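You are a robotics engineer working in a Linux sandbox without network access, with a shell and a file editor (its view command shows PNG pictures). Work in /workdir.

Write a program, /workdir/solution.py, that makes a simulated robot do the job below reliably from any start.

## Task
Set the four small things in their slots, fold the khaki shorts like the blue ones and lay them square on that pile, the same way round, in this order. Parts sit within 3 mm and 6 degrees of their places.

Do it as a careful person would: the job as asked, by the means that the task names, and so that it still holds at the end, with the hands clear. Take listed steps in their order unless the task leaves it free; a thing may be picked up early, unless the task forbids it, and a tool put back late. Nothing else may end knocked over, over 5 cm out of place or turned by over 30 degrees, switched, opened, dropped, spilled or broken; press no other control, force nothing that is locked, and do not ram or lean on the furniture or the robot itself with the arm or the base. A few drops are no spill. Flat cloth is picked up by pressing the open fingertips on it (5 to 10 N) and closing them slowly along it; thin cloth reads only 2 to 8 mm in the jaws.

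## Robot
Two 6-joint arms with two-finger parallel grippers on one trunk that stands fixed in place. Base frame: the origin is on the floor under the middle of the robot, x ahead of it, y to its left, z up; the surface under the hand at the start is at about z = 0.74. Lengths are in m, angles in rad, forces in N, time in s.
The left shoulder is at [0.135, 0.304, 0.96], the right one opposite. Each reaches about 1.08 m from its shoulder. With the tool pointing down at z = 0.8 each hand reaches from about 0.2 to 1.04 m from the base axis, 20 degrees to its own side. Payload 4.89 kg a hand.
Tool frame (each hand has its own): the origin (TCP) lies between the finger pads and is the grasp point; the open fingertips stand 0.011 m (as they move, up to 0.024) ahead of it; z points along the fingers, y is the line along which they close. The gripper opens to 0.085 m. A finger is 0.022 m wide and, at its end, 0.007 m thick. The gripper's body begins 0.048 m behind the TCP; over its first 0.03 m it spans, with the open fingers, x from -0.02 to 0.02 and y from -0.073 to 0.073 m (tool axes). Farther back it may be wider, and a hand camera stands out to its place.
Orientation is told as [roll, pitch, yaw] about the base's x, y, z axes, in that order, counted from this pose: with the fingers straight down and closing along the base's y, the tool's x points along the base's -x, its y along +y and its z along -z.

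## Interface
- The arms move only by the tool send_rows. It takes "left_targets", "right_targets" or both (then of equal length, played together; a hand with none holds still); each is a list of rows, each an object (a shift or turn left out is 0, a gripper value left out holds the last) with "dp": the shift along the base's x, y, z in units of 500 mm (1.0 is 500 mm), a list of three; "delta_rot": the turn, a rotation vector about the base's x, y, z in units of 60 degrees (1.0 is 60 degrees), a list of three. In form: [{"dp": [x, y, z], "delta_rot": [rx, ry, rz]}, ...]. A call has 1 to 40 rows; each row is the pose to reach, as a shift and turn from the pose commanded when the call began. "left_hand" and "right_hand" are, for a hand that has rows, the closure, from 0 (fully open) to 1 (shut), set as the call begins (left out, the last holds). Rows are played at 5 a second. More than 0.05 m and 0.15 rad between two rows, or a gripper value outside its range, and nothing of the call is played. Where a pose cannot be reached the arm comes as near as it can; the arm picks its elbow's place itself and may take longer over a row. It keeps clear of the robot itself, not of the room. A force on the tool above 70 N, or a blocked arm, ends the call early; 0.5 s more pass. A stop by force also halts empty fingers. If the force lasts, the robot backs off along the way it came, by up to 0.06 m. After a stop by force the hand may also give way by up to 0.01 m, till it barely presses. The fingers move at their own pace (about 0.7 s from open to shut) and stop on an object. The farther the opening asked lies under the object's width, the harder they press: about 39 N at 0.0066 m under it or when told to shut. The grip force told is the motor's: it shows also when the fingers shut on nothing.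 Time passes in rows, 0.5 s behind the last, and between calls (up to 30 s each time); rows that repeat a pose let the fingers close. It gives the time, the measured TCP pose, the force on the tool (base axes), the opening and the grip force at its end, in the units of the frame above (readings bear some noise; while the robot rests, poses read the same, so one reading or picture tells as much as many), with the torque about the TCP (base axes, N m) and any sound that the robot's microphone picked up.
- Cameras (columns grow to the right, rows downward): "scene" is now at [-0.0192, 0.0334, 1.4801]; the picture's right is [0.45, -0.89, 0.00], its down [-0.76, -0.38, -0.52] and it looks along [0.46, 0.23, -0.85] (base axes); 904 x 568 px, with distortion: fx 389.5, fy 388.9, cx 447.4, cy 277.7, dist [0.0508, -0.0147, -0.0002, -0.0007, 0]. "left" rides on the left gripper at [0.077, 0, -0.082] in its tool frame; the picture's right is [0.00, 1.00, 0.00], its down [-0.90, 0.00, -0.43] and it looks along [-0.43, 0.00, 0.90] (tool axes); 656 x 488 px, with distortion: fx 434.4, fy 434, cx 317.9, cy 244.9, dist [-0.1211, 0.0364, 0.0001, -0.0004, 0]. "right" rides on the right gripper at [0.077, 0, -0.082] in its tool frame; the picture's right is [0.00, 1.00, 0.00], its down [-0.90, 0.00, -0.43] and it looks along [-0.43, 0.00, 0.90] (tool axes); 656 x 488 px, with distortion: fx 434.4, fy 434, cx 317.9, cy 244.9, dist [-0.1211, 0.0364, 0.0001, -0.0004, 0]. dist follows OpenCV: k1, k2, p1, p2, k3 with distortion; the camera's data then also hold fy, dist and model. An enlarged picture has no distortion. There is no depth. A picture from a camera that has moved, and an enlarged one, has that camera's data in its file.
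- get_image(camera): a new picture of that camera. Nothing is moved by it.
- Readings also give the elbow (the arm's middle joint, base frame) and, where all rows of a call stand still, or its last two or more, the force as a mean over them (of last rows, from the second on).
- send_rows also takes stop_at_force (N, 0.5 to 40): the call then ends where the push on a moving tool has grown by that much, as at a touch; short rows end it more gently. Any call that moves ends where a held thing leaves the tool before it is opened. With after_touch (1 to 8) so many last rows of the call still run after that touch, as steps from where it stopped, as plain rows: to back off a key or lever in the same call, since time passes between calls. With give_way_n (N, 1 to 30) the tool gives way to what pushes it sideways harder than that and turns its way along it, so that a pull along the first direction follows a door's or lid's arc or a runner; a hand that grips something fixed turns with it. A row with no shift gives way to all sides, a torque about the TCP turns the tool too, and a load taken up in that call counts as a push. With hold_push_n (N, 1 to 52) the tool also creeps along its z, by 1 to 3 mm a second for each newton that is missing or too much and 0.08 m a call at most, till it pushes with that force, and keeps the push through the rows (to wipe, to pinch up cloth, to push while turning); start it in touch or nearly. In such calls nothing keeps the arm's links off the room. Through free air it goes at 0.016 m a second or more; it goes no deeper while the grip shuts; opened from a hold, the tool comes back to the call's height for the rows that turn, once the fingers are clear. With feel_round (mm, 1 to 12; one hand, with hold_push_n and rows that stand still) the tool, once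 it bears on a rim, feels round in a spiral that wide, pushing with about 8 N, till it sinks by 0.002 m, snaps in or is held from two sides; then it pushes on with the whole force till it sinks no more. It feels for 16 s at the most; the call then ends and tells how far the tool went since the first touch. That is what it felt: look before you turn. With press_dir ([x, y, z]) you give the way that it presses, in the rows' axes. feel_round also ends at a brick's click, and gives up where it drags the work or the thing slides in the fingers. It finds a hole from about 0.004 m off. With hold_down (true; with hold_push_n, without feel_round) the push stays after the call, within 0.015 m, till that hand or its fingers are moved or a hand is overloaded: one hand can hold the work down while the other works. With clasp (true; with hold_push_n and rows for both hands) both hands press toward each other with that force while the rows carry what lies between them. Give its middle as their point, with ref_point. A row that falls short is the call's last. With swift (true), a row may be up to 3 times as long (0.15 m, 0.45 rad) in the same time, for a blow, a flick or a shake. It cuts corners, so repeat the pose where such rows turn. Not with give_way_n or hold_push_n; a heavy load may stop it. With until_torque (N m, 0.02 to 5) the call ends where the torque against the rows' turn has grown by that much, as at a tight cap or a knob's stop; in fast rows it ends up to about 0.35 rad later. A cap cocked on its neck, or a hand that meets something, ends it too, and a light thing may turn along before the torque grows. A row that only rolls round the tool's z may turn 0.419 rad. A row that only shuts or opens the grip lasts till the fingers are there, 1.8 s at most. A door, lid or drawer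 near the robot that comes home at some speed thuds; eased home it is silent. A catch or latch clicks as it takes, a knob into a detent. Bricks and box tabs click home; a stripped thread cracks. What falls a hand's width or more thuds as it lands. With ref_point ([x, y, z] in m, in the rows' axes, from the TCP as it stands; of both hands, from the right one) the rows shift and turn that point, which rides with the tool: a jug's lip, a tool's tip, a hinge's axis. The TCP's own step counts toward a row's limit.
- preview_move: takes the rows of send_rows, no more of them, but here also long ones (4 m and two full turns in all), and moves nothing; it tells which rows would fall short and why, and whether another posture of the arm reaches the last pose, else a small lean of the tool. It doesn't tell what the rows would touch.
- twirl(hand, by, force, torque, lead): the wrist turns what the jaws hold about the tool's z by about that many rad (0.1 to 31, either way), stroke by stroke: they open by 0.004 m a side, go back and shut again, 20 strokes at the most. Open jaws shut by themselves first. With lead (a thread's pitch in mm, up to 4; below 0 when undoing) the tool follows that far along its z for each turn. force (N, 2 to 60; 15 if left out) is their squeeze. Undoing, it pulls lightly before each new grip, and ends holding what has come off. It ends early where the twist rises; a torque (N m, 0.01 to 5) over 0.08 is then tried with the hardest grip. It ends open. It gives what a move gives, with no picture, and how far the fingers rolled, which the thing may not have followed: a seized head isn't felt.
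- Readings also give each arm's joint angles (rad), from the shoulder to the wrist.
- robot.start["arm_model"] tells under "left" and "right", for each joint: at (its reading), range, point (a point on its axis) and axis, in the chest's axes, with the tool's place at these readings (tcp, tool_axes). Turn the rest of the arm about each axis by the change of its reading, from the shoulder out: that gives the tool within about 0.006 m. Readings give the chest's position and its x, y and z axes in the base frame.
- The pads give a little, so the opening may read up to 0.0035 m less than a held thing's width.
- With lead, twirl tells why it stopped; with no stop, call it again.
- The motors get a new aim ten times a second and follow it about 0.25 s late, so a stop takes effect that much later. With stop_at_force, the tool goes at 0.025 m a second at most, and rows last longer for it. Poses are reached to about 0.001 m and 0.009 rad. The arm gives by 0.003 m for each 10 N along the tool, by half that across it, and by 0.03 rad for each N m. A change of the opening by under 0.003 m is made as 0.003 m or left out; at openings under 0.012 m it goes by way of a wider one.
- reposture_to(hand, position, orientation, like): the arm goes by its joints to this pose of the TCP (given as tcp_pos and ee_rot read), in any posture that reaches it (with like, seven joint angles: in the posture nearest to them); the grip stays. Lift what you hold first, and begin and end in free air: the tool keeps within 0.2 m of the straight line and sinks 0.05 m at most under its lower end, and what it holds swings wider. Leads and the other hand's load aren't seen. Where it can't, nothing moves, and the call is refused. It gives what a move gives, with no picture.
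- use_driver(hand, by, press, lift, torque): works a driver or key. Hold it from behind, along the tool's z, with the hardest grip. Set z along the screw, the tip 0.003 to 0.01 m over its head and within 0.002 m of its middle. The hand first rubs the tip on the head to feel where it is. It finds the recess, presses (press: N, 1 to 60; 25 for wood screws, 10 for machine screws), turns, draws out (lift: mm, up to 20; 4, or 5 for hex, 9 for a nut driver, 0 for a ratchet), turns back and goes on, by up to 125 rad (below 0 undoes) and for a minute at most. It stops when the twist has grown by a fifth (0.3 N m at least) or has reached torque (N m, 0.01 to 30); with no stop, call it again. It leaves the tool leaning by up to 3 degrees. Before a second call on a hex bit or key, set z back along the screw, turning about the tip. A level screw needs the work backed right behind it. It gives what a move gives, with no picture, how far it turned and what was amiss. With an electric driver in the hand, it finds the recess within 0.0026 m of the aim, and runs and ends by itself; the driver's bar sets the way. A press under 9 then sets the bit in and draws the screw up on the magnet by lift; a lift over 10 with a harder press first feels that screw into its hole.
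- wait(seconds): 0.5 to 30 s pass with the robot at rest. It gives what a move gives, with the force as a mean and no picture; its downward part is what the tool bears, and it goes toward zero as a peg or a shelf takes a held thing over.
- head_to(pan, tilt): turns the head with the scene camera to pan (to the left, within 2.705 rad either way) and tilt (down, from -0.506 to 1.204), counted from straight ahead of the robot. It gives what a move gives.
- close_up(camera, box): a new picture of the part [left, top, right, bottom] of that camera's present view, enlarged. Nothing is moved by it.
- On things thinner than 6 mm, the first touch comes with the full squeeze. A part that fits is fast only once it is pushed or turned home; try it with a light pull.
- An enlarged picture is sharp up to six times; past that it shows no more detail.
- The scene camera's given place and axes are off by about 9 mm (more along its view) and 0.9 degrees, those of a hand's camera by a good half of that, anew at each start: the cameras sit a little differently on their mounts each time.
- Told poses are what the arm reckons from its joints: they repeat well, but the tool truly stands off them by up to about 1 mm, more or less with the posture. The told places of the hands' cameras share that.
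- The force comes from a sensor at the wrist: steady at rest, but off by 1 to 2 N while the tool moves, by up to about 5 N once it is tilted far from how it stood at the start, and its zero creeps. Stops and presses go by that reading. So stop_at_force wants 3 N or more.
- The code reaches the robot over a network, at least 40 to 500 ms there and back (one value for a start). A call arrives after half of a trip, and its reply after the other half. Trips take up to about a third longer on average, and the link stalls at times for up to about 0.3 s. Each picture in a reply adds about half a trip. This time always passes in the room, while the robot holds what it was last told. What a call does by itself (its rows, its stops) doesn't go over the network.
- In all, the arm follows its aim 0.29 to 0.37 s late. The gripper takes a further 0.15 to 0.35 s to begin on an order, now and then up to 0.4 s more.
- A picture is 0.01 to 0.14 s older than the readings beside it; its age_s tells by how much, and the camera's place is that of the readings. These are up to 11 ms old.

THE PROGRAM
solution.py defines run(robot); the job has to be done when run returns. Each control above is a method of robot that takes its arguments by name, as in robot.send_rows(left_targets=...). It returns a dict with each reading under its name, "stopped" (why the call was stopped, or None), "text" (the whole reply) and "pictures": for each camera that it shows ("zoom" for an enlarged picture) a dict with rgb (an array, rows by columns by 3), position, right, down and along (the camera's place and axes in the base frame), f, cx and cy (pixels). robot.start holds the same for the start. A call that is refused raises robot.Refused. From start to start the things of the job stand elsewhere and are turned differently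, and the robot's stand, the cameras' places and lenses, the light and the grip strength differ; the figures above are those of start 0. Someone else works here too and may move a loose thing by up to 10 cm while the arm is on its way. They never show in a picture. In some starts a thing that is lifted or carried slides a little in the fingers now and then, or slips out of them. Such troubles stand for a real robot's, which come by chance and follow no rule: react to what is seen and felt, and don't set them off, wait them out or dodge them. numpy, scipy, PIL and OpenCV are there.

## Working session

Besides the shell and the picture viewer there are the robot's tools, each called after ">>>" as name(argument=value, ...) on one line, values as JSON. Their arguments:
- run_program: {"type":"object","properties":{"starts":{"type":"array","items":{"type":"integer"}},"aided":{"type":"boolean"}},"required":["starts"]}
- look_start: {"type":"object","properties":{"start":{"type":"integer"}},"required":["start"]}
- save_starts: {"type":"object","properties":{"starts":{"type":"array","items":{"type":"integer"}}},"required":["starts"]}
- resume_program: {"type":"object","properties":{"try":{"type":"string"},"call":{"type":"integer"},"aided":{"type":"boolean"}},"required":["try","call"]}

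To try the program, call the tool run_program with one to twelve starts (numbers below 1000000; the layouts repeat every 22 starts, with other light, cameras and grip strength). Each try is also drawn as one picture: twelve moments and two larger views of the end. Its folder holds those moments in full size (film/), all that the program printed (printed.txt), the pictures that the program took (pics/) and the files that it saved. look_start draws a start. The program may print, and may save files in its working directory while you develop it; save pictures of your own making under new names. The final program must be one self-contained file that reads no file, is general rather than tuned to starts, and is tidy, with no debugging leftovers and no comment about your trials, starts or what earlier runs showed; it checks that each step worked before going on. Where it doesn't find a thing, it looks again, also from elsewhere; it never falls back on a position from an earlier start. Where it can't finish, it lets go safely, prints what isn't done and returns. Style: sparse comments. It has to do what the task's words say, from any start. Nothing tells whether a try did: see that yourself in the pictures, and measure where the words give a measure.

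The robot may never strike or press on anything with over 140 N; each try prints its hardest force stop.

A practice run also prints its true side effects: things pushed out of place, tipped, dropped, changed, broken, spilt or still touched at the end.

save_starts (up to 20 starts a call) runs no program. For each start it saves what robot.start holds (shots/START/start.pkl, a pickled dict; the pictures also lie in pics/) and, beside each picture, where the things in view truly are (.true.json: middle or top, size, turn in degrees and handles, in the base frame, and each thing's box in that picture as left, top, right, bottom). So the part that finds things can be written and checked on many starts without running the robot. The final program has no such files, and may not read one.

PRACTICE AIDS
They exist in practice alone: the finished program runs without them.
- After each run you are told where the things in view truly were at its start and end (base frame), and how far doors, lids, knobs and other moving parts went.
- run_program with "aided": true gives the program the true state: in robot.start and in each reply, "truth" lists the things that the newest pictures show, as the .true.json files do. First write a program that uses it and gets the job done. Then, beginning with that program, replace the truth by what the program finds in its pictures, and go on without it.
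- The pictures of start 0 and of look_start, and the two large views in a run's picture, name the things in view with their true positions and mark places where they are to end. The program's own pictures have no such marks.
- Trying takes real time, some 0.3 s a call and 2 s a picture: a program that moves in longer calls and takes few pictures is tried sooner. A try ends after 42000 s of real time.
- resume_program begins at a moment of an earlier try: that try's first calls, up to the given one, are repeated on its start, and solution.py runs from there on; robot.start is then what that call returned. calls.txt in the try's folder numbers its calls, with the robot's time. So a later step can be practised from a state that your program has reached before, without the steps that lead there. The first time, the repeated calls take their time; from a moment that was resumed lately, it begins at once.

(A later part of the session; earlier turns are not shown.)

View /workdir/pics/m.png

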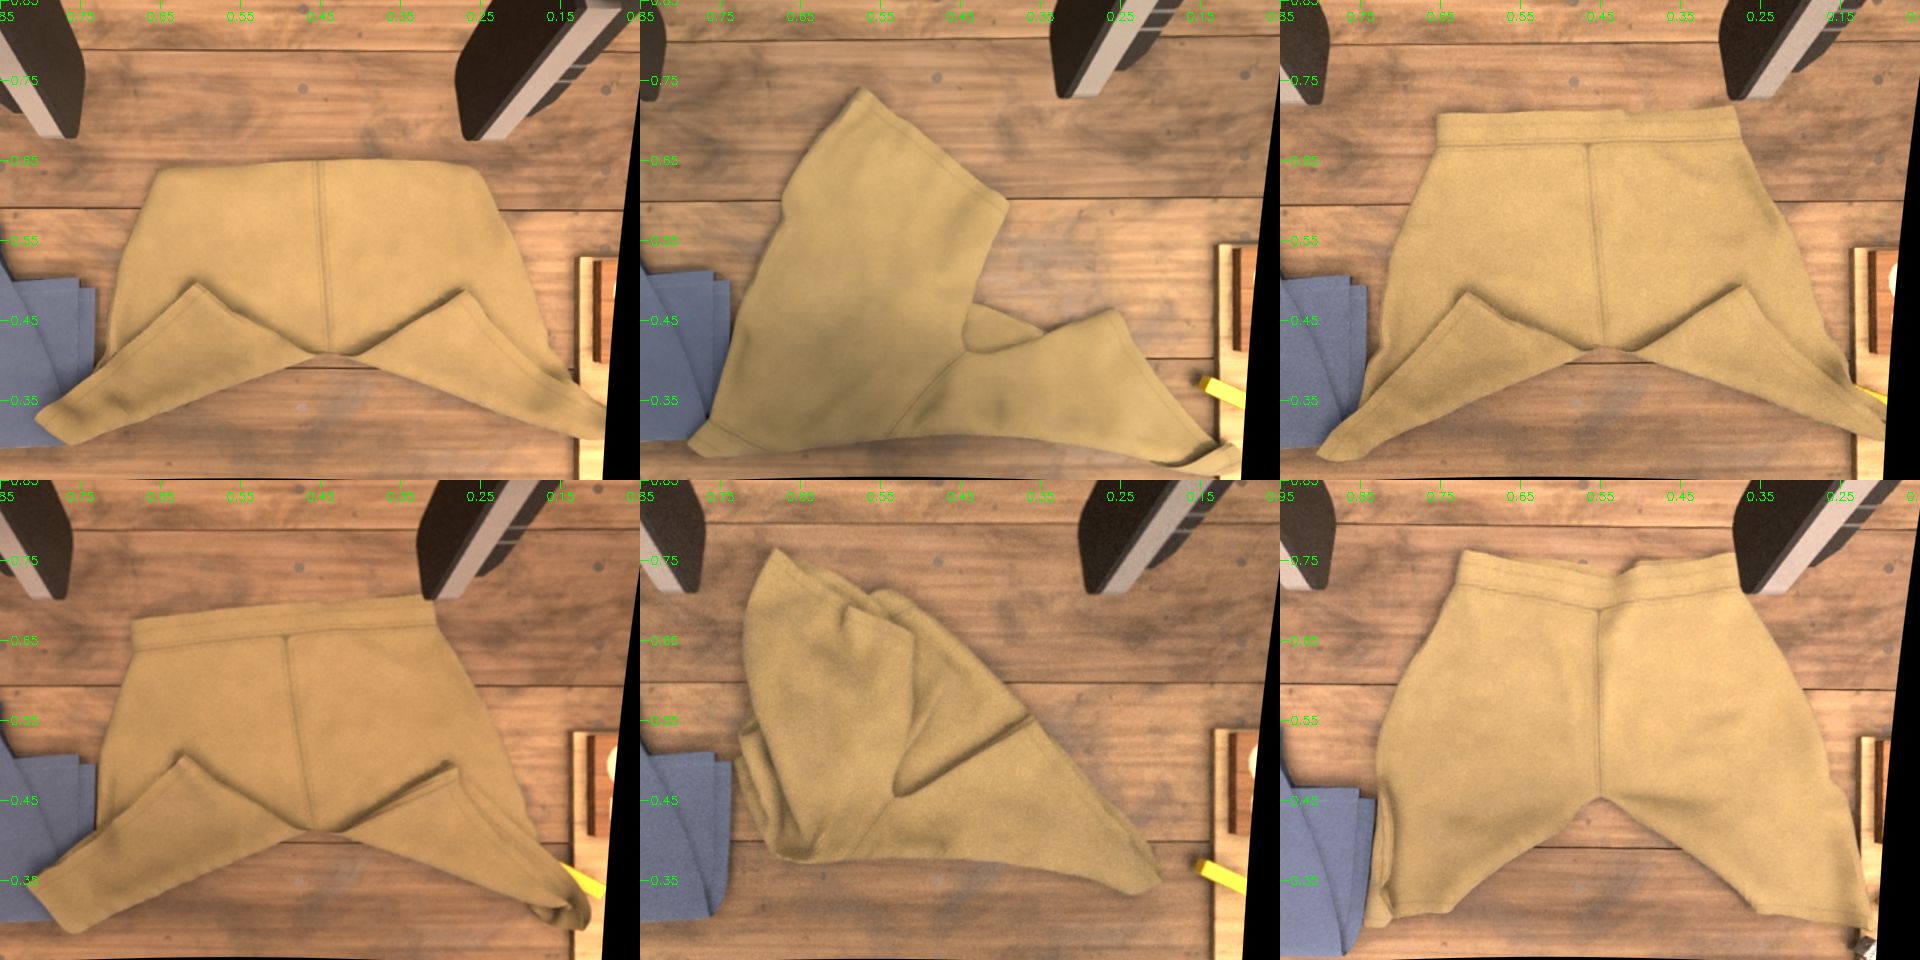

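```bash
cd /workdir
cat > dev/jit.py <<'EOF'
"""Tiny compiler: Python subset -> x86-64 AVX2. Types: i, f (4 lanes), F (double*), V (vec4*), I (int64*)."""
import ast, ctypes, inspect, mmap, struct, textwrap
import numpy as np

IR = [8, 9, 10, 11, 6, 7, 1]
RBX = 3


class Comp:
    def __init__(s, fn):
        s.g = fn.__globals__
        s.t = ast.parse(textwrap.dedent(inspect.getsource(fn))).body[0]
        s.b = bytearray(); s.var = {}; s.n = 0; s.const = {}; s.lab = []; s.fix = []; s.loops = []
        s.args = [(a.arg, a.annotation.value) for a in s.t.args.args]
        for a, t in s.args:
            s.slot(a, t)
        s.e(0x53, 0x48, 0x89, 0xFB)
        s.end = s.label()
        s.block(s.t.body)
        s.put(s.end); s.e(0xC5, 0xF8, 0x77, 0x5B, 0xC3)
        for p, l in s.fix:
            s.b[p:p + 4] = struct.pack("<i", s.lab[l] - p - 4)

    def e(s, *x): s.b += bytes(x)
    def label(s): s.lab.append(None); return len(s.lab) - 1
    def put(s, l): s.lab[l] = len(s.b)
    def jump(s, l, cc=None):
        s.e(0xE9) if cc is None else s.e(0x0F, 0x80 + cc)
        s.fix.append((len(s.b), l)); s.e(0, 0, 0, 0)
    def slot(s, name, t):
        if name not in s.var:
            s.var[name] = (s.n * 32, t); s.n += 1
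        assert s.var[name][1] == t, (name, t, s.var[name])
        return (RBX, s.var[name][0])
    def k(s, v):
        v = tuple(v) if isinstance(v, (tuple, list)) else (float(v),) * 4
        key = repr(v)
        s.const[key] = v
        return s.slot(key, "f")
    def modrm(s, r, m):
        if isinstance(m, int): s.e(0xC0 | (r & 7) << 3 | m & 7)
        else:
            assert m[0] & 7 != 4
            s.e(0x80 | (r & 7) << 3 | m[0] & 7); s.b += struct.pack("<i", m[1])
    def g64(s, op, r, m):
        bb = m if isinstance(m, int) else m[0]
        s.e(0x48 | (r >> 3) << 2 | bb >> 3, *op); s.modrm(r, m)
    def v(s, op, r, a, m, mp=1, pp=1, L=1, W=0, imm=None):
        bb = m if isinstance(m, int) else m[0]
        s.e(0xC4, (~(r >> 3) & 1) << 7 | 64 | (~(bb >> 3) & 1) << 5 | mp, W << 7 | (~a & 15) << 3 | L << 2 | pp, op); s.modrm(r, m)
        if imm is not None: s.e(imm)
    def perm(s, r, a, imm): s.v(0x01, r, 0, a, mp=3, W=1, imm=imm)
    def cval(s, n):
        if isinstance(n, ast.Constant): return n.value
        if isinstance(n, ast.Name) and n.id not in s.var: return s.g[n.id]
        if isinstance(n, ast.UnaryOp) and isinstance(n.op, ast.USub):
            c = s.cval(n.operand); return None if c is None else -c
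    def ty(s, n):
        c = s.cval(n)
        if c is not None: return "i" if isinstance(c, int) else "f"
        if isinstance(n, ast.Name): return s.var[n.id][1]
        if isinstance(n, ast.Subscript): return "i" if s.ty(n.value) == "I" else "f"
        if isinstance(n, ast.UnaryOp): return s.ty(n.operand)
        if isinstance(n, ast.BinOp): return "i" if s.ty(n.left) == s.ty(n.right) == "i" and not isinstance(n.op, ast.Div) else "f"
        if isinstance(n, ast.Call): return "i" if n.func.id == "int" else "f"
        return "f"
    def addr(s, n, d):
        s.I(n.slice, d); r = IR[d]
        s.g64([0xC1], 4, r); s.e(5 if s.ty(n.value) == "V" else 3)
        s.g64([0x03], r, (RBX, s.var[n.value.id][0]))
        return (r, 0)
    def I(s, n, d=0, f=0):
        r = IR[d]; c = s.cval(n)
        if c is not None: s.g64([0xC7], 0, r); s.b += struct.pack("<i", c)
        elif isinstance(n, ast.Name): s.g64([0x8B], r, (RBX, s.var[n.id][0]))
        elif isinstance(n, ast.Subscript): s.g64([0x8B], r, s.addr(n, d))
        elif isinstance(n, ast.UnaryOp): s.I(n.operand, d); s.g64([0xF7], 3, r)
        elif isinstance(n, ast.Call): s.F(n.args[0], 10, d + 1); s.v(0x2C, r, 0, 10, pp=3, L=0, W=1)
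        else:
            s.I(n.left, d); s.I(n.right, d + 1); q = IR[d + 1]
            if isinstance(n.op, (ast.Mod, ast.FloorDiv)):
                s.g64([0x8B], 0, r); s.e(0x48, 0x99); s.g64([0xF7], 7, q); s.g64([0x8B], r, 2 if isinstance(n.op, ast.Mod) else 0)
            else: s.g64({ast.Add: [0x03], ast.Sub: [0x2B], ast.Mult: [0x0F, 0xAF], ast.BitAnd: [0x23]}[type(n.op)], r, q)
    def opnd(s, n, r, d):
        c = s.cval(n)
        if c is not None: return s.k(c)
        if isinstance(n, ast.Name) and s.ty(n) == "f": return (RBX, s.var[n.id][0])
        s.F(n, r, d); return r
    def F(s, n, r=0, d=0):
        assert r < 14
        c = s.cval(n)
        if c is not None: s.v(0x10, r, 0, s.k(c))
        elif s.ty(n) == "i": s.I(n, d); s.v(0x57, r, r, r); s.v(0x2A, r, r, IR[d], pp=3, L=0, W=1); s.perm(r, r, 0)
        elif isinstance(n, ast.Name): s.v(0x10, r, 0, (RBX, s.var[n.id][0]))
        elif isinstance(n, ast.Subscript):
            m = s.addr(n, d)
            s.v(0x10, r, 0, m) if s.ty(n.value) == "V" else s.v(0x19, r, 0, m, mp=2)
        elif isinstance(n, ast.Attribute): s.perm(r, s.opnd(n.value, r, d), 0x55 * "xyzw".index(n.attr))
        elif isinstance(n, ast.UnaryOp): s.F(n.operand, r, d); s.v(0x57, r, r, s.k(-0.0))
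        elif isinstance(n, ast.BinOp):
            s.F(n.left, r, d); s.v({ast.Add: 0x58, ast.Sub: 0x5C, ast.Mult: 0x59, ast.Div: 0x5E}[type(n.op)], r, r, s.opnd(n.right, r + 1, d))
        else:
            f, a = n.func.id, n.args
            s.F(a[0], r, d)
            if f == "sqrt": s.v(0x51, r, 0, r)
            elif f == "abs": s.v(0x57, r + 1, r, s.k(-0.0)); s.v(0x5F, r, r, r + 1)
            elif f in ("min", "max"):
                for x in a[1:]: s.v(0x5D if f == "min" else 0x5F, r, r, s.opnd(x, r + 1, d))
            elif f in ("dot", "hmax"):
                op = 0x58 if f == "dot" else 0x5F
                if f == "dot": s.v(0x59, r, r, s.opnd(a[1], r + 1, d))
                s.perm(r + 1, r, 0x4E); s.v(op, r, r, r + 1); s.v(0x05, r + 1, 0, r, mp=3, imm=5); s.v(op, r, r, r + 1)
            elif f == "cross":
                s.F(a[1], r + 1, d); s.perm(r + 2, r + 1, 0xC9); s.v(0x59, r + 2, r + 2, r); s.perm(r, r, 0xC9); s.v(0x59, r, r, r + 1)
                s.v(0x5C, r, r + 2, r); s.perm(r, r, 0xC9)
            else: assert f == "float", f
    def cond(s, n, no):
        if isinstance(n, ast.BoolOp):
            if isinstance(n.op, ast.And):
                for x in n.values: s.cond(x, no)
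            else:
                yes = s.label()
                for x in n.values[:-1]:
                    nx = s.label(); s.cond(x, nx); s.jump(yes); s.put(nx)
                s.cond(n.values[-1], no); s.put(yes)
            return
        a, b, op = n.left, n.comparators[0], type(n.ops[0])
        if s.ty(a) == s.ty(b) == "i":
            s.I(a, 0); s.I(b, 1); s.g64([0x3B], IR[0], IR[1])
            s.jump(no, {ast.Lt: 13, ast.LtE: 15, ast.Gt: 14, ast.GtE: 12, ast.Eq: 5, ast.NotEq: 4}[op])
        else:
            s.F(a, 0); s.v(0x2E, 0, 0, s.opnd(b, 1, 0), L=0)
            s.jump(no, {ast.Lt: 3, ast.LtE: 7, ast.Gt: 6, ast.GtE: 2, ast.Eq: 5, ast.NotEq: 4}[op])
    def assign(s, t, val):
        if isinstance(t, ast.Name):
            ty = s.var[t.id][1] if t.id in s.var else s.ty(val)
            if ty == "i":
                assert s.ty(val) == "i", t.id
                s.I(val); s.g64([0x89], IR[0], s.slot(t.id, "i"))
            else: s.F(val); s.v(0x11, 0, 0, s.slot(t.id, "f"))
        elif s.ty(t) == "i": s.I(val); s.g64([0x89], IR[0], s.addr(t, 1))
        else:
            s.F(val); m = s.addr(t, 0)
            s.v(0x11, 0, 0, m) if s.ty(t.value) == "V" else s.v(0x11, 0, 0, m, pp=3, L=0)
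    def block(s, body):
        for n in body:
            if isinstance(n, ast.Assign): s.assign(n.targets[0], n.value)
            elif isinstance(n, ast.AugAssign): s.assign(n.target, ast.BinOp(n.target, n.op, n.value))
            elif isinstance(n, ast.If):
                no, end = s.label(), s.label()
                s.cond(n.test, no); s.block(n.body)
                if n.orelse: s.jump(end)
                s.put(no); s.block(n.orelse); s.put(end)
            elif isinstance(n, ast.For):
                a = n.iter.args; lo, hi = (ast.Constant(0), a[0]) if len(a) == 1 else a
                lim = ast.Name(f"_l{len(s.lab)}"); s.assign(lim, hi); s.assign(n.target, lo)
                top, nx, end = s.label(), s.label(), s.label()
                s.put(top); s.cond(ast.Compare(n.target, [ast.Lt()], [lim]), end)
                s.loops.append((nx, end)); s.block(n.body); s.loops.pop()
                s.put(nx); s.g64([0xFF], 0, (RBX, s.var[n.target.id][0])); s.jump(top); s.put(end)
            elif isinstance(n, ast.Continue): s.jump(s.loops[-1][0])
            elif isinstance(n, ast.Break): s.jump(s.loops[-1][1])
            elif isinstance(n, ast.Return): s.jump(s.end)
            else: assert isinstance(n, (ast.Pass, ast.Expr)), n


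def jit(fn):
    c = Comp(fn)
    mem = mmap.mmap(-1, len(c.b) + 16, prot=7); mem.write(c.b)
    code = ctypes.CFUNCTYPE(None, ctypes.c_void_p)(ctypes.addressof(ctypes.c_char.from_buffer(mem)))
    raw = np.zeros(c.n * 4 + 4); off = (-raw.ctypes.data % 32) // 8
    fr = raw[off:off + c.n * 4].reshape(-1, 4); fi = fr.view(np.int64); p = fr.ctypes.data
    for k, v in c.const.items(): fr[c.var[k][0] // 32] = v
    def call(*a):
        assert len(a) == len(c.args)
        for j, ((_, t), x) in enumerate(zip(c.args, a)):
            if t == "i": fi[j, 0] = x
            elif t == "f": fr[j] = x
            else: fi[j, 0] = x.ctypes.data
        code(p)
    call.keep = (mem, raw)
    return call
EOF
cat > dev/cloth.py <<'EOF'
import numpy as np
from jit import jit
EX, EY, EZ = (1.0, 0.0, 0.0, 0.0), (0.0, 1.0, 0.0, 0.0), (0.0, 0.0, 1.0, 0.0)
ZERO = (0.0, 0.0, 0.0, 0.0)
MAXP = 30000


@jit
def broad(x: "V", n: "i", T: "I", nt: "i", E: "I", ne: "i", lo: "V", hi: "V", skip: "I", r: "f", P: "I", cnt: "I"):
    m = 0
    for t in range(nt):
        a = T[3 * t]; b = T[3 * t + 1]; c = T[3 * t + 2]
        l = min(x[a], x[b], x[c]) - r; h = max(x[a], x[b], x[c]) + r
        for i in range(n):
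            if hmax(max(l - x[i], x[i] - h)) < 0.0:
                if skip[i * n + a] + skip[i * n + b] + skip[i * n + c] == 0 and m < MAXP:
                    e0 = x[b] - x[a]; e1 = x[c] - x[a]; q = x[i] - x[a]
                    nn = cross(e0, e1); A = dot(nn, nn); d = dot(q, nn)
                    if d * d < r * r * A:
                        v = dot(cross(q, e1), nn) / A; w = dot(cross(e0, q), nn) / A
                        if min(v, w, 1.0 - v - w) > -0.3:
                            P[4 * m] = i; P[4 * m + 1] = a; P[4 * m + 2] = b; P[4 * m + 3] = c; m += 1
    cnt[0] = m
    for t in range(ne):
        lo[t] = min(x[E[2 * t]], x[E[2 * t + 1]]); hi[t] = max(x[E[2 * t]], x[E[2 * t + 1]])
    for t in range(ne):
        l = lo[t] - r; h = hi[t] + r; a = E[2 * t]; b = E[2 * t + 1]
        for i in range(t):
            if hmax(max(l - hi[i], lo[i] - h)) < 0.0:
                c = E[2 * i]; f = E[2 * i + 1]
                if skip[a * n + c] + skip[a * n + f] + skip[b * n + c] + skip[b * n + f] == 0 and m < MAXP:
                    e0 = x[b] - x[a]; e1 = x[f] - x[c]; q = x[c] - x[a]
                    nn = cross(e0, e1); A = dot(nn, nn); d = dot(q, nn)
                    if d * d < r * r * A and A > 0.01 * dot(e0, e0) * dot(e1, e1):
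                        v = dot(cross(q, e1), nn) / A; w = dot(cross(q, e0), nn) / A
                        if min(v, w) > -0.2 and max(v, w) < 1.2:
                            P[4 * m] = a; P[4 * m + 1] = b; P[4 * m + 2] = c; P[4 * m + 3] = f; m += 1
    cnt[1] = m


@jit
def step(x: "V", o: "V", vel: "V", nrm: "V", n: "i", T: "I", nt: "i", E: "I", L: "F", ne: "i", B: "I", K: "F", nb: "i", P: "I", cnt: "I",
         G: "I", GW: "V", GA: "V", GB: "V", GN: "V", ng: "i", box: "V", nbox: "i",
         dt: "f", sub: "i", alpha: "f", damp: "f", air: "f", bdamp: "f", th: "f", mu: "f", mus: "f"):
    for i in range(n):
        nrm[i] = ZERO
    for t in range(nt):
        a = T[3 * t]; b = T[3 * t + 1]; c = T[3 * t + 2]
        nn = cross(x[b] - x[a], x[c] - x[a]); nrm[a] += nn; nrm[b] += nn; nrm[c] += nn
    for i in range(n):
        nn = nrm[i] / sqrt(dot(nrm[i], nrm[i]) + 1e-20); d = dot(nn, vel[i])
        vel[i] = vel[i] * (1.0 - damp * dt * sub) - nn * d * abs(d) * air * dt * sub
    for it in range(sub):
        for t in range(nb):
            a = B[4 * t]; b = B[4 * t + 1]; c = B[4 * t + 2]; f = B[4 * t + 3]
            k0 = K[4 * t]; k1 = K[4 * t + 1]; k2 = K[4 * t + 2]; k3 = K[4 * t + 3]
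            q = (x[a] * k0 + x[b] * k1 + x[c] * k2 + x[f] * k3 + (vel[a] * k0 + vel[b] * k1 + vel[c] * k2 + vel[f] * k3) * bdamp) * dt
            vel[a] -= q * k0; vel[b] -= q * k1; vel[c] -= q * k2; vel[f] -= q * k3
        for i in range(n):
            o[i] = x[i]; x[i] += (vel[i] - EZ * 9.81 * dt) * dt
        for t in range(ne):
            a = E[2 * t]; b = E[2 * t + 1]; q = x[b] - x[a]
            q = q * (1.0 - L[t] / sqrt(dot(q, q))) * alpha
            x[a] += q; x[b] -= q
        for t in range(cnt[1]):
            a = P[4 * t]; b = P[4 * t + 1]; c = P[4 * t + 2]; f = P[4 * t + 3]
            if t < cnt[0]:
                e0 = x[c] - x[b]; e1 = x[f] - x[b]; q = x[a] - x[b]
                nn = cross(e0, e1); A = dot(nn, nn); d = dot(q, nn)
                if d * d > th * th * A:
                    continue
                k2 = dot(cross(q, e1), nn) / A; k3 = dot(cross(e0, q), nn) / A; k1 = 1.0 - k2 - k3
                if min(k1, k2, k3) < -0.03:
                    continue
                k0 = 1.0; k1 = -k1; k2 = -k2; k3 = -k3
            else:
                e0 = x[b] - x[a]; e1 = x[f] - x[c]; q = x[c] - x[a]
                nn = cross(e0, e1); A = dot(nn, nn) + 1e-24; d = dot(q, nn)
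                if d * d > th * th * A:
                    continue
                k1 = dot(cross(q, e1), nn) / A; k3 = dot(cross(q, e0), nn) / A
                if min(k1, k3) < 0.0 or max(k1, k3) > 1.0:
                    continue
                k0 = 1.0 - k1; k2 = k3 - 1.0; k3 = -k3
            nn = nn / sqrt(A)
            q = x[a] * k0 + x[b] * k1 + x[c] * k2 + x[f] * k3
            e0 = o[a] * k0 + o[b] * k1 + o[c] * k2 + o[f] * k3
            if dot(e0, nn) < 0.0:
                nn = -nn
            d = min(th - dot(q, nn), 0.0004)
            if d > 0.0:
                e1 = q - e0; e1 = e1 - nn * dot(e1, nn)
                q = (nn * d - e1 * min(1.0, mus * d / sqrt(dot(e1, e1) + 1e-24))) / (k0 * k0 + k1 * k1 + k2 * k2 + k3 * k3) * 0.7
                x[a] += q * k0; x[b] += q * k1; x[c] += q * k2; x[f] += q * k3
        for t in range(ng):
            a = G[4 * t]; b = G[4 * t + 1]; c = G[4 * t + 2]
            k0 = GW[t].x; k1 = GW[t].y; k2 = GW[t].z
            q = GA[t] + (GB[t] - GA[t]) * ((it + 1) / sub) - (x[a] * k0 + x[b] * k1 + x[c] * k2)
            if G[4 * t + 3] == 1:
                q = GN[t] * max(0.0, dot(q, GN[t]))
            if G[4 * t + 3] == 2:
                q = q - EZ * q.z
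            q = q * min(0.5, 0.001 / sqrt(dot(q, q) + 1e-24)) / (k0 * k0 + k1 * k1 + k2 * k2)
            x[a] += q * k0; x[b] += q * k1; x[c] += q * k2
        for t in range(nbox):
            cen = box[4 * t]; half = box[4 * t + 1]; ax = box[4 * t + 2]; ay = box[4 * t + 3]; r = 0.007
            for i in range(n):
                q = x[i] - cen
                if q.z < half.z + r:
                    q = EX * dot(q, ax) + EY * dot(q, ay) + EZ * q.z
                    q = q - min(half, max(-half, q)); A = sqrt(dot(q, q))
                    if A < r and A > 1e-9:
                        nn = (ax * q.x + ay * q.y + EZ * q.z) / A; d = min(r - A, 0.0005)
                        e1 = x[i] - o[i]; e1 = e1 - nn * dot(e1, nn)
                        x[i] += nn * d - e1 * min(1.0, mu * d / sqrt(dot(e1, e1) + 1e-24))
        for i in range(n):
            vel[i] = (x[i] - o[i]) / dt


def half_width(v):
    return np.interp(v, [0, 0.04, 0.10, 0.16, 0.22, 0.27, 0.33, 0.475], [0.187, 0.187, 0.216, 0.243, 0.264, 0.277, 0.289, 0.31])


def mesh(nu=9, n1=11, n2=7):
    vs = np.r_[np.linspace(0, 0.295, n1 + 1), np.linspace(0.295, 0.475, n2 + 1)[1:]]
    ids, UV, T = {}, [], []
    def vid(sg, i, j):
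        v = vs[j]; u0 = max(0.0, (v - 0.295) / 0.18 * 0.085)
        key = (0 if i == 0 and j <= n1 else sg, i, j)
        if key not in ids:
            ids[key] = len(UV); UV.append((sg * (u0 + (half_width(v) - u0) * i / nu), v))
        return ids[key]
    for sg in (-1, 1):
        for j in range(n1 + n2):
            for i in range(nu):
                a, b, c, d = vid(sg, i, j), vid(sg, i + 1, j), vid(sg, i + 1, j + 1), vid(sg, i, j + 1)
                for t in ([(a, b, c), (a, c, d)] if (i + j) % 2 else [(a, b, d), (b, c, d)]):
                    T.append(t if sg > 0 else t[::-1])
    J = n1 + n2
    marks = dict(H0=vid(-1, nu, J), H1=vid(1, nu, J), W1=vid(1, nu, 0), W0=vid(-1, nu, 0), C=vid(1, 0, 0), K=vid(1, 0, n1), I0=vid(-1, 0, J), I1=vid(1, 0, J))
    return np.array(UV), np.array(T, np.int64), marks


class Cloth:
    def __init__(s, c=0.02, mu=0.6, mus=0.4, damp=0.6, air=0.5, alpha=0.25, th=0.003, dt=0.0005, res=(9, 11, 7)):
        s.UV, s.T, s.marks = mesh(*res)
        s.par = dict(mu=mu, mus=mus, damp=damp, air=air, alpha=alpha, th=th, dt=dt)
        n = s.n = len(s.UV)
        ed = {}
        for t in s.T:
            for k in range(3):
                ed.setdefault(tuple(sorted((t[k], t[(k + 1) % 3]))), []).append(t[(k + 2) % 3])
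        E = np.array(list(ed), np.int64)
        s.E = np.ascontiguousarray(E[np.random.default_rng(0).permutation(len(E))])
        s.L = np.linalg.norm(s.UV[s.E[:, 0]] - s.UV[s.E[:, 1]], axis=1)
        cr = lambda a, b: abs(a[0] * b[1] - a[1] * b[0])
        cot = lambda a, b: a @ b / cr(a, b)
        area = sum(cr(s.UV[t[1]] - s.UV[t[0]], s.UV[t[2]] - s.UV[t[0]]) for t in s.T) / 2
        B, K = [], []
        for (a, b), op in ed.items():
            if len(op) == 2:
                x0, x1, x2, x3 = s.UV[[a, b, *op]]
                e0, e1, e2, e3, e4 = x1 - x0, x2 - x0, x3 - x0, x2 - x1, x3 - x1
                c1, c2, c3, c4 = cot(e0, e1), cot(e0, e2), cot(-e0, e3), cot(-e0, e4)
                A = (cr(e0, e1) + cr(e0, e2)) / 2
                B.append((a, b, *op)); K.append(np.array([c3 + c4, c1 + c2, -c1 - c3, -c2 - c4]) * np.sqrt(9.81 * c ** 3 / A / (area / n)))
        s.B, s.K = np.array(B, np.int64), np.array(K)
        s.skip = np.eye(n, dtype=np.int64)
        s.x = np.zeros((n, 4)); s.o = np.zeros((n, 4)); s.v = np.zeros((n, 4)); s.nrm = np.zeros((n, 4))
        s.lo = np.zeros((len(E), 4)); s.hi = s.lo.copy(); s.P = np.zeros((MAXP, 4), np.int64); s.cnt = np.zeros(2, np.int64)
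        s.box = np.zeros((0, 4))
        m = 4
        W = [(i / m + 1 / (3 * m), j / m + 1 / (3 * m)) for i in range(m) for j in range(m - i)]
        W = np.array([(a, b, 1 - a - b) for a, b in W] + [(1, 0, 0), (0, 1, 0), (0, 0, 1)])
        s.ST = np.repeat(s.T, len(W), 0); s.SW = np.tile(W, (len(s.T), 1))
        _, u = np.unique(np.round((s.UV[s.ST] * s.SW[..., None]).sum(1), 5), axis=0, return_index=True)
        s.ST, s.SW = s.ST[u], s.SW[u]
        s.SUV = (s.UV[s.ST] * s.SW[..., None]).sum(1)

    def boxes(s, bs):
        out = []
        for cen, size, yaw in bs:
            top = cen[2] + size[2] / 2 + 0.0013 - 0.007
            hz = size[2] / 2 + 0.02
            out += [[cen[0], cen[1], top - hz, 0], [size[0] / 2 - 0.004, size[1] / 2 - 0.004, hz, 0], [np.cos(yaw), np.sin(yaw), 0, 0], [-np.sin(yaw), np.cos(yaw), 0, 0]]
        s.box = np.array(out, float)

    def samples(s, idx=slice(None)):
        return np.einsum("ijk,ij->ik", s.x[s.ST[idx], :3], s.SW[idx])

    def flat(s, C, down, z=0.7415):
        d = np.array([np.cos(down), np.sin(down), 0]); a = np.array([-d[1], d[0], 0])
        s.x[:, :3] = np.array([C[0], C[1], z]) + s.UV[:, :1] * a + s.UV[:, 1:] * d
        s.v[:] = 0

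    def advance(s, T, idx=(), mode=(), A=None, Bt=None, N=None):
        p = s.par; ng = len(idx)
        G = np.zeros((ng, 4), np.int64); GW, GA, GB, GN = (np.zeros((ng, 4)) for _ in range(4))
        if ng:
            G[:, :3] = s.ST[idx]; G[:, 3] = mode; GW[:, :3] = s.SW[idx]; GA[:, :3] = A; GB[:, :3] = Bt; GN[:, :3] = N
        vm = np.abs(s.v - s.v.mean(0)).max()
        broad(s.x, s.n, s.T, len(s.T), s.E, len(s.E), s.lo, s.hi, s.skip, p["th"] + 0.0015 + min(0.012, vm * T), s.P, s.cnt)
        sub = int(round(T / p["dt"]))
        step(s.x, s.o, s.v, s.nrm, s.n, s.T, len(s.T), s.E, s.L, len(s.E), s.B, s.K, len(s.B), s.P, s.cnt, G, GW, GA, GB, GN, ng, s.box, len(s.box) // 4,
             p["dt"], sub, p["alpha"], p["damp"], p["air"], 0.004, p["th"], p["mu"], p["mus"])


@jit
def raster(S: "V", A: "V", T: "I", nt: "i", W: "i", H: "i", zb: "F", img: "V"):
    for t in range(nt):
        a = T[3 * t]; b = T[3 * t + 1]; c = T[3 * t + 2]
        p = S[a]; q = S[b]; r = S[c]
        if min(p.z, q.z, r.z) <= 0.0:
            continue
        D = (q.x - p.x) * (r.y - p.y) - (q.y - p.y) * (r.x - p.x)
        if abs(D) < 1e-9:
            continue
        lo = max(min(p, q, r), 0.0); hi = max(p, q, r) + 1.0
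        for j in range(int(lo.y), int(min(hi.y, H))):
            for i in range(int(lo.x), int(min(hi.x, W))):
                dx = i - p.x; dy = j - p.y
                v = (dx * (r.y - p.y) - dy * (r.x - p.x)) / D; w = ((q.x - p.x) * dy - (q.y - p.y) * dx) / D; u = 1.0 - v - w
                if min(u, v, w) >= 0.0:
                    u = u * p.z; v = v * q.z; w = w * r.z; z = u + v + w
                    if z > zb[j * W + i]:
                        zb[j * W + i] = z; img[j * W + i] = (A[a] * u + A[b] * v + A[c] * w) / z


if __name__ == "__main__":
    import time
    c = Cloth(); c.boxes([((0.6, 0.4, 0.72), (0.8, 2, 0.04), 0)]); c.flat((0.35, 0.4), 0)
    print(c.n, len(c.E))
    i = np.array([np.linalg.norm(c.SUV - c.UV[c.marks["H0"]], axis=1).argmin()]); p = c.samples(i)
    t = time.time()
    for k in range(600):
        q = p + [0, 0, 0.003 * (k < 280)]
        c.advance(0.01, i, [0], p, q, p); p = q
        if k % 100 == 99: print(k, round(time.time() - t, 2), c.cnt, {m: round(p[0, 2] - c.x[j, 2], 3) for m, j in c.marks.items()})
EOF
cd dev && python3 cloth.py
```

```text
368 1015
99 0.18 [0 0] {'H0': np.float64(0.0), 'H1': np.float64(0.3), 'W1': np.float64(0.3), 'W0': np.float64(0.3), 'C': np.float64(0.3), 'K': np.float64(0.25), 'I0': np.float64(0.209), 'I1': np.float64(0.3)}
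199 0.35 [0 0] {'H0': np.float64(0.001), 'H1': np.float64(0.6), 'W1': np.float64(0.6), 'W0': np.float64(0.453), 'C': np.float64(0.562), 'K': np.float64(0.353), 'I0': np.float64(0.212), 'I1': np.float64(0.494)}
299 0.53 [ 87 247] {'H0': np.float64(0.021), 'H1': np.float64(0.742), 'W1': np.float64(0.712), 'W0': np.float64(0.501), 'C': np.float64(0.586), 'K': np.float64(0.384), 'I0': np.float64(0.218), 'I1': np.float64(0.57)}
399 0.71 [ 57 164] {'H0': np.float64(0.006), 'H1': np.float64(0.724), 'W1': np.float64(0.692), 'W0': np.float64(0.484), 'C': np.float64(0.574), 'K': np.float64(0.369), 'I0': np.float64(0.212), 'I1': np.float64(0.559)}
499 0.9 [ 54 141] {'H0': np.float64(0.001), 'H1': np.float64(0.72), 'W1': np.float64(0.688), 'W0': np.float64(0.48), 'C': np.float64(0.567), 'K': np.float64(0.365), 'I0': np.float64(0.202), 'I1': np.float64(0.555)}
599 1.08 [ 54 157] {'H0': np.float64(0.001), 'H1': np.float64(0.72), 'W1': np.float64(0.689), 'W0': np.float64(0.478), 'C': np.float64(0.565), 'K': np.float64(0.364), 'I0': np.float64(0.202), 'I1': np.float64(0.555)}
```

```bash
cd /workdir; ls; ls dev; wc -l dev/*
```

```text
# NOTES (dev only)
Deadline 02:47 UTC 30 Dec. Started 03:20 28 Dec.
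## Sim facts
- run_program: starts in ONE call run in parallel; separate calls are sequential; call blocks me. Output ~900 tokens/start.
- Cloth awake => ~30x slower than real time; asleep ~2x. Program CPU time counts as sim time.
- Program runs in /workdir/runs/NNN_startS (cwd), can import /workdir/dev/*.py during development.
- get_image returns rep["pictures"][cam]; send_rows returns no pictures. truth updated with get_image (aided).
## Scene (same bench, robot stand shifts). Board centre per layout:
0 (.395,.03) 1 (.495,.03) 2 (.395,.13) 3 (.445,.18) 4 (~.795,.13) 5 (.745,.08) 6 (.495,.08) 7,8,11,19,20 (.445,.08) 9,13 (.395,.13) 10,18 (.495,.13) 12,15 (.845,.08) 14 (.495,.23) 16 (.745,.08) 17 (.495,.08) 21 (.445,.18)
dev
pics
runs
shots
solution.py
start0
__pycache__
cloth.py
jit.py
kin.py
lib.py
mont.py
vis.py
      0 dev/__pycache__
    238 dev/cloth.py
    182 dev/jit.py
     34 dev/kin.py
    124 dev/lib.py
     19 dev/mont.py
     28 dev/vis.py
    625 totalwc: dev/__pycache__: Is a directory
```

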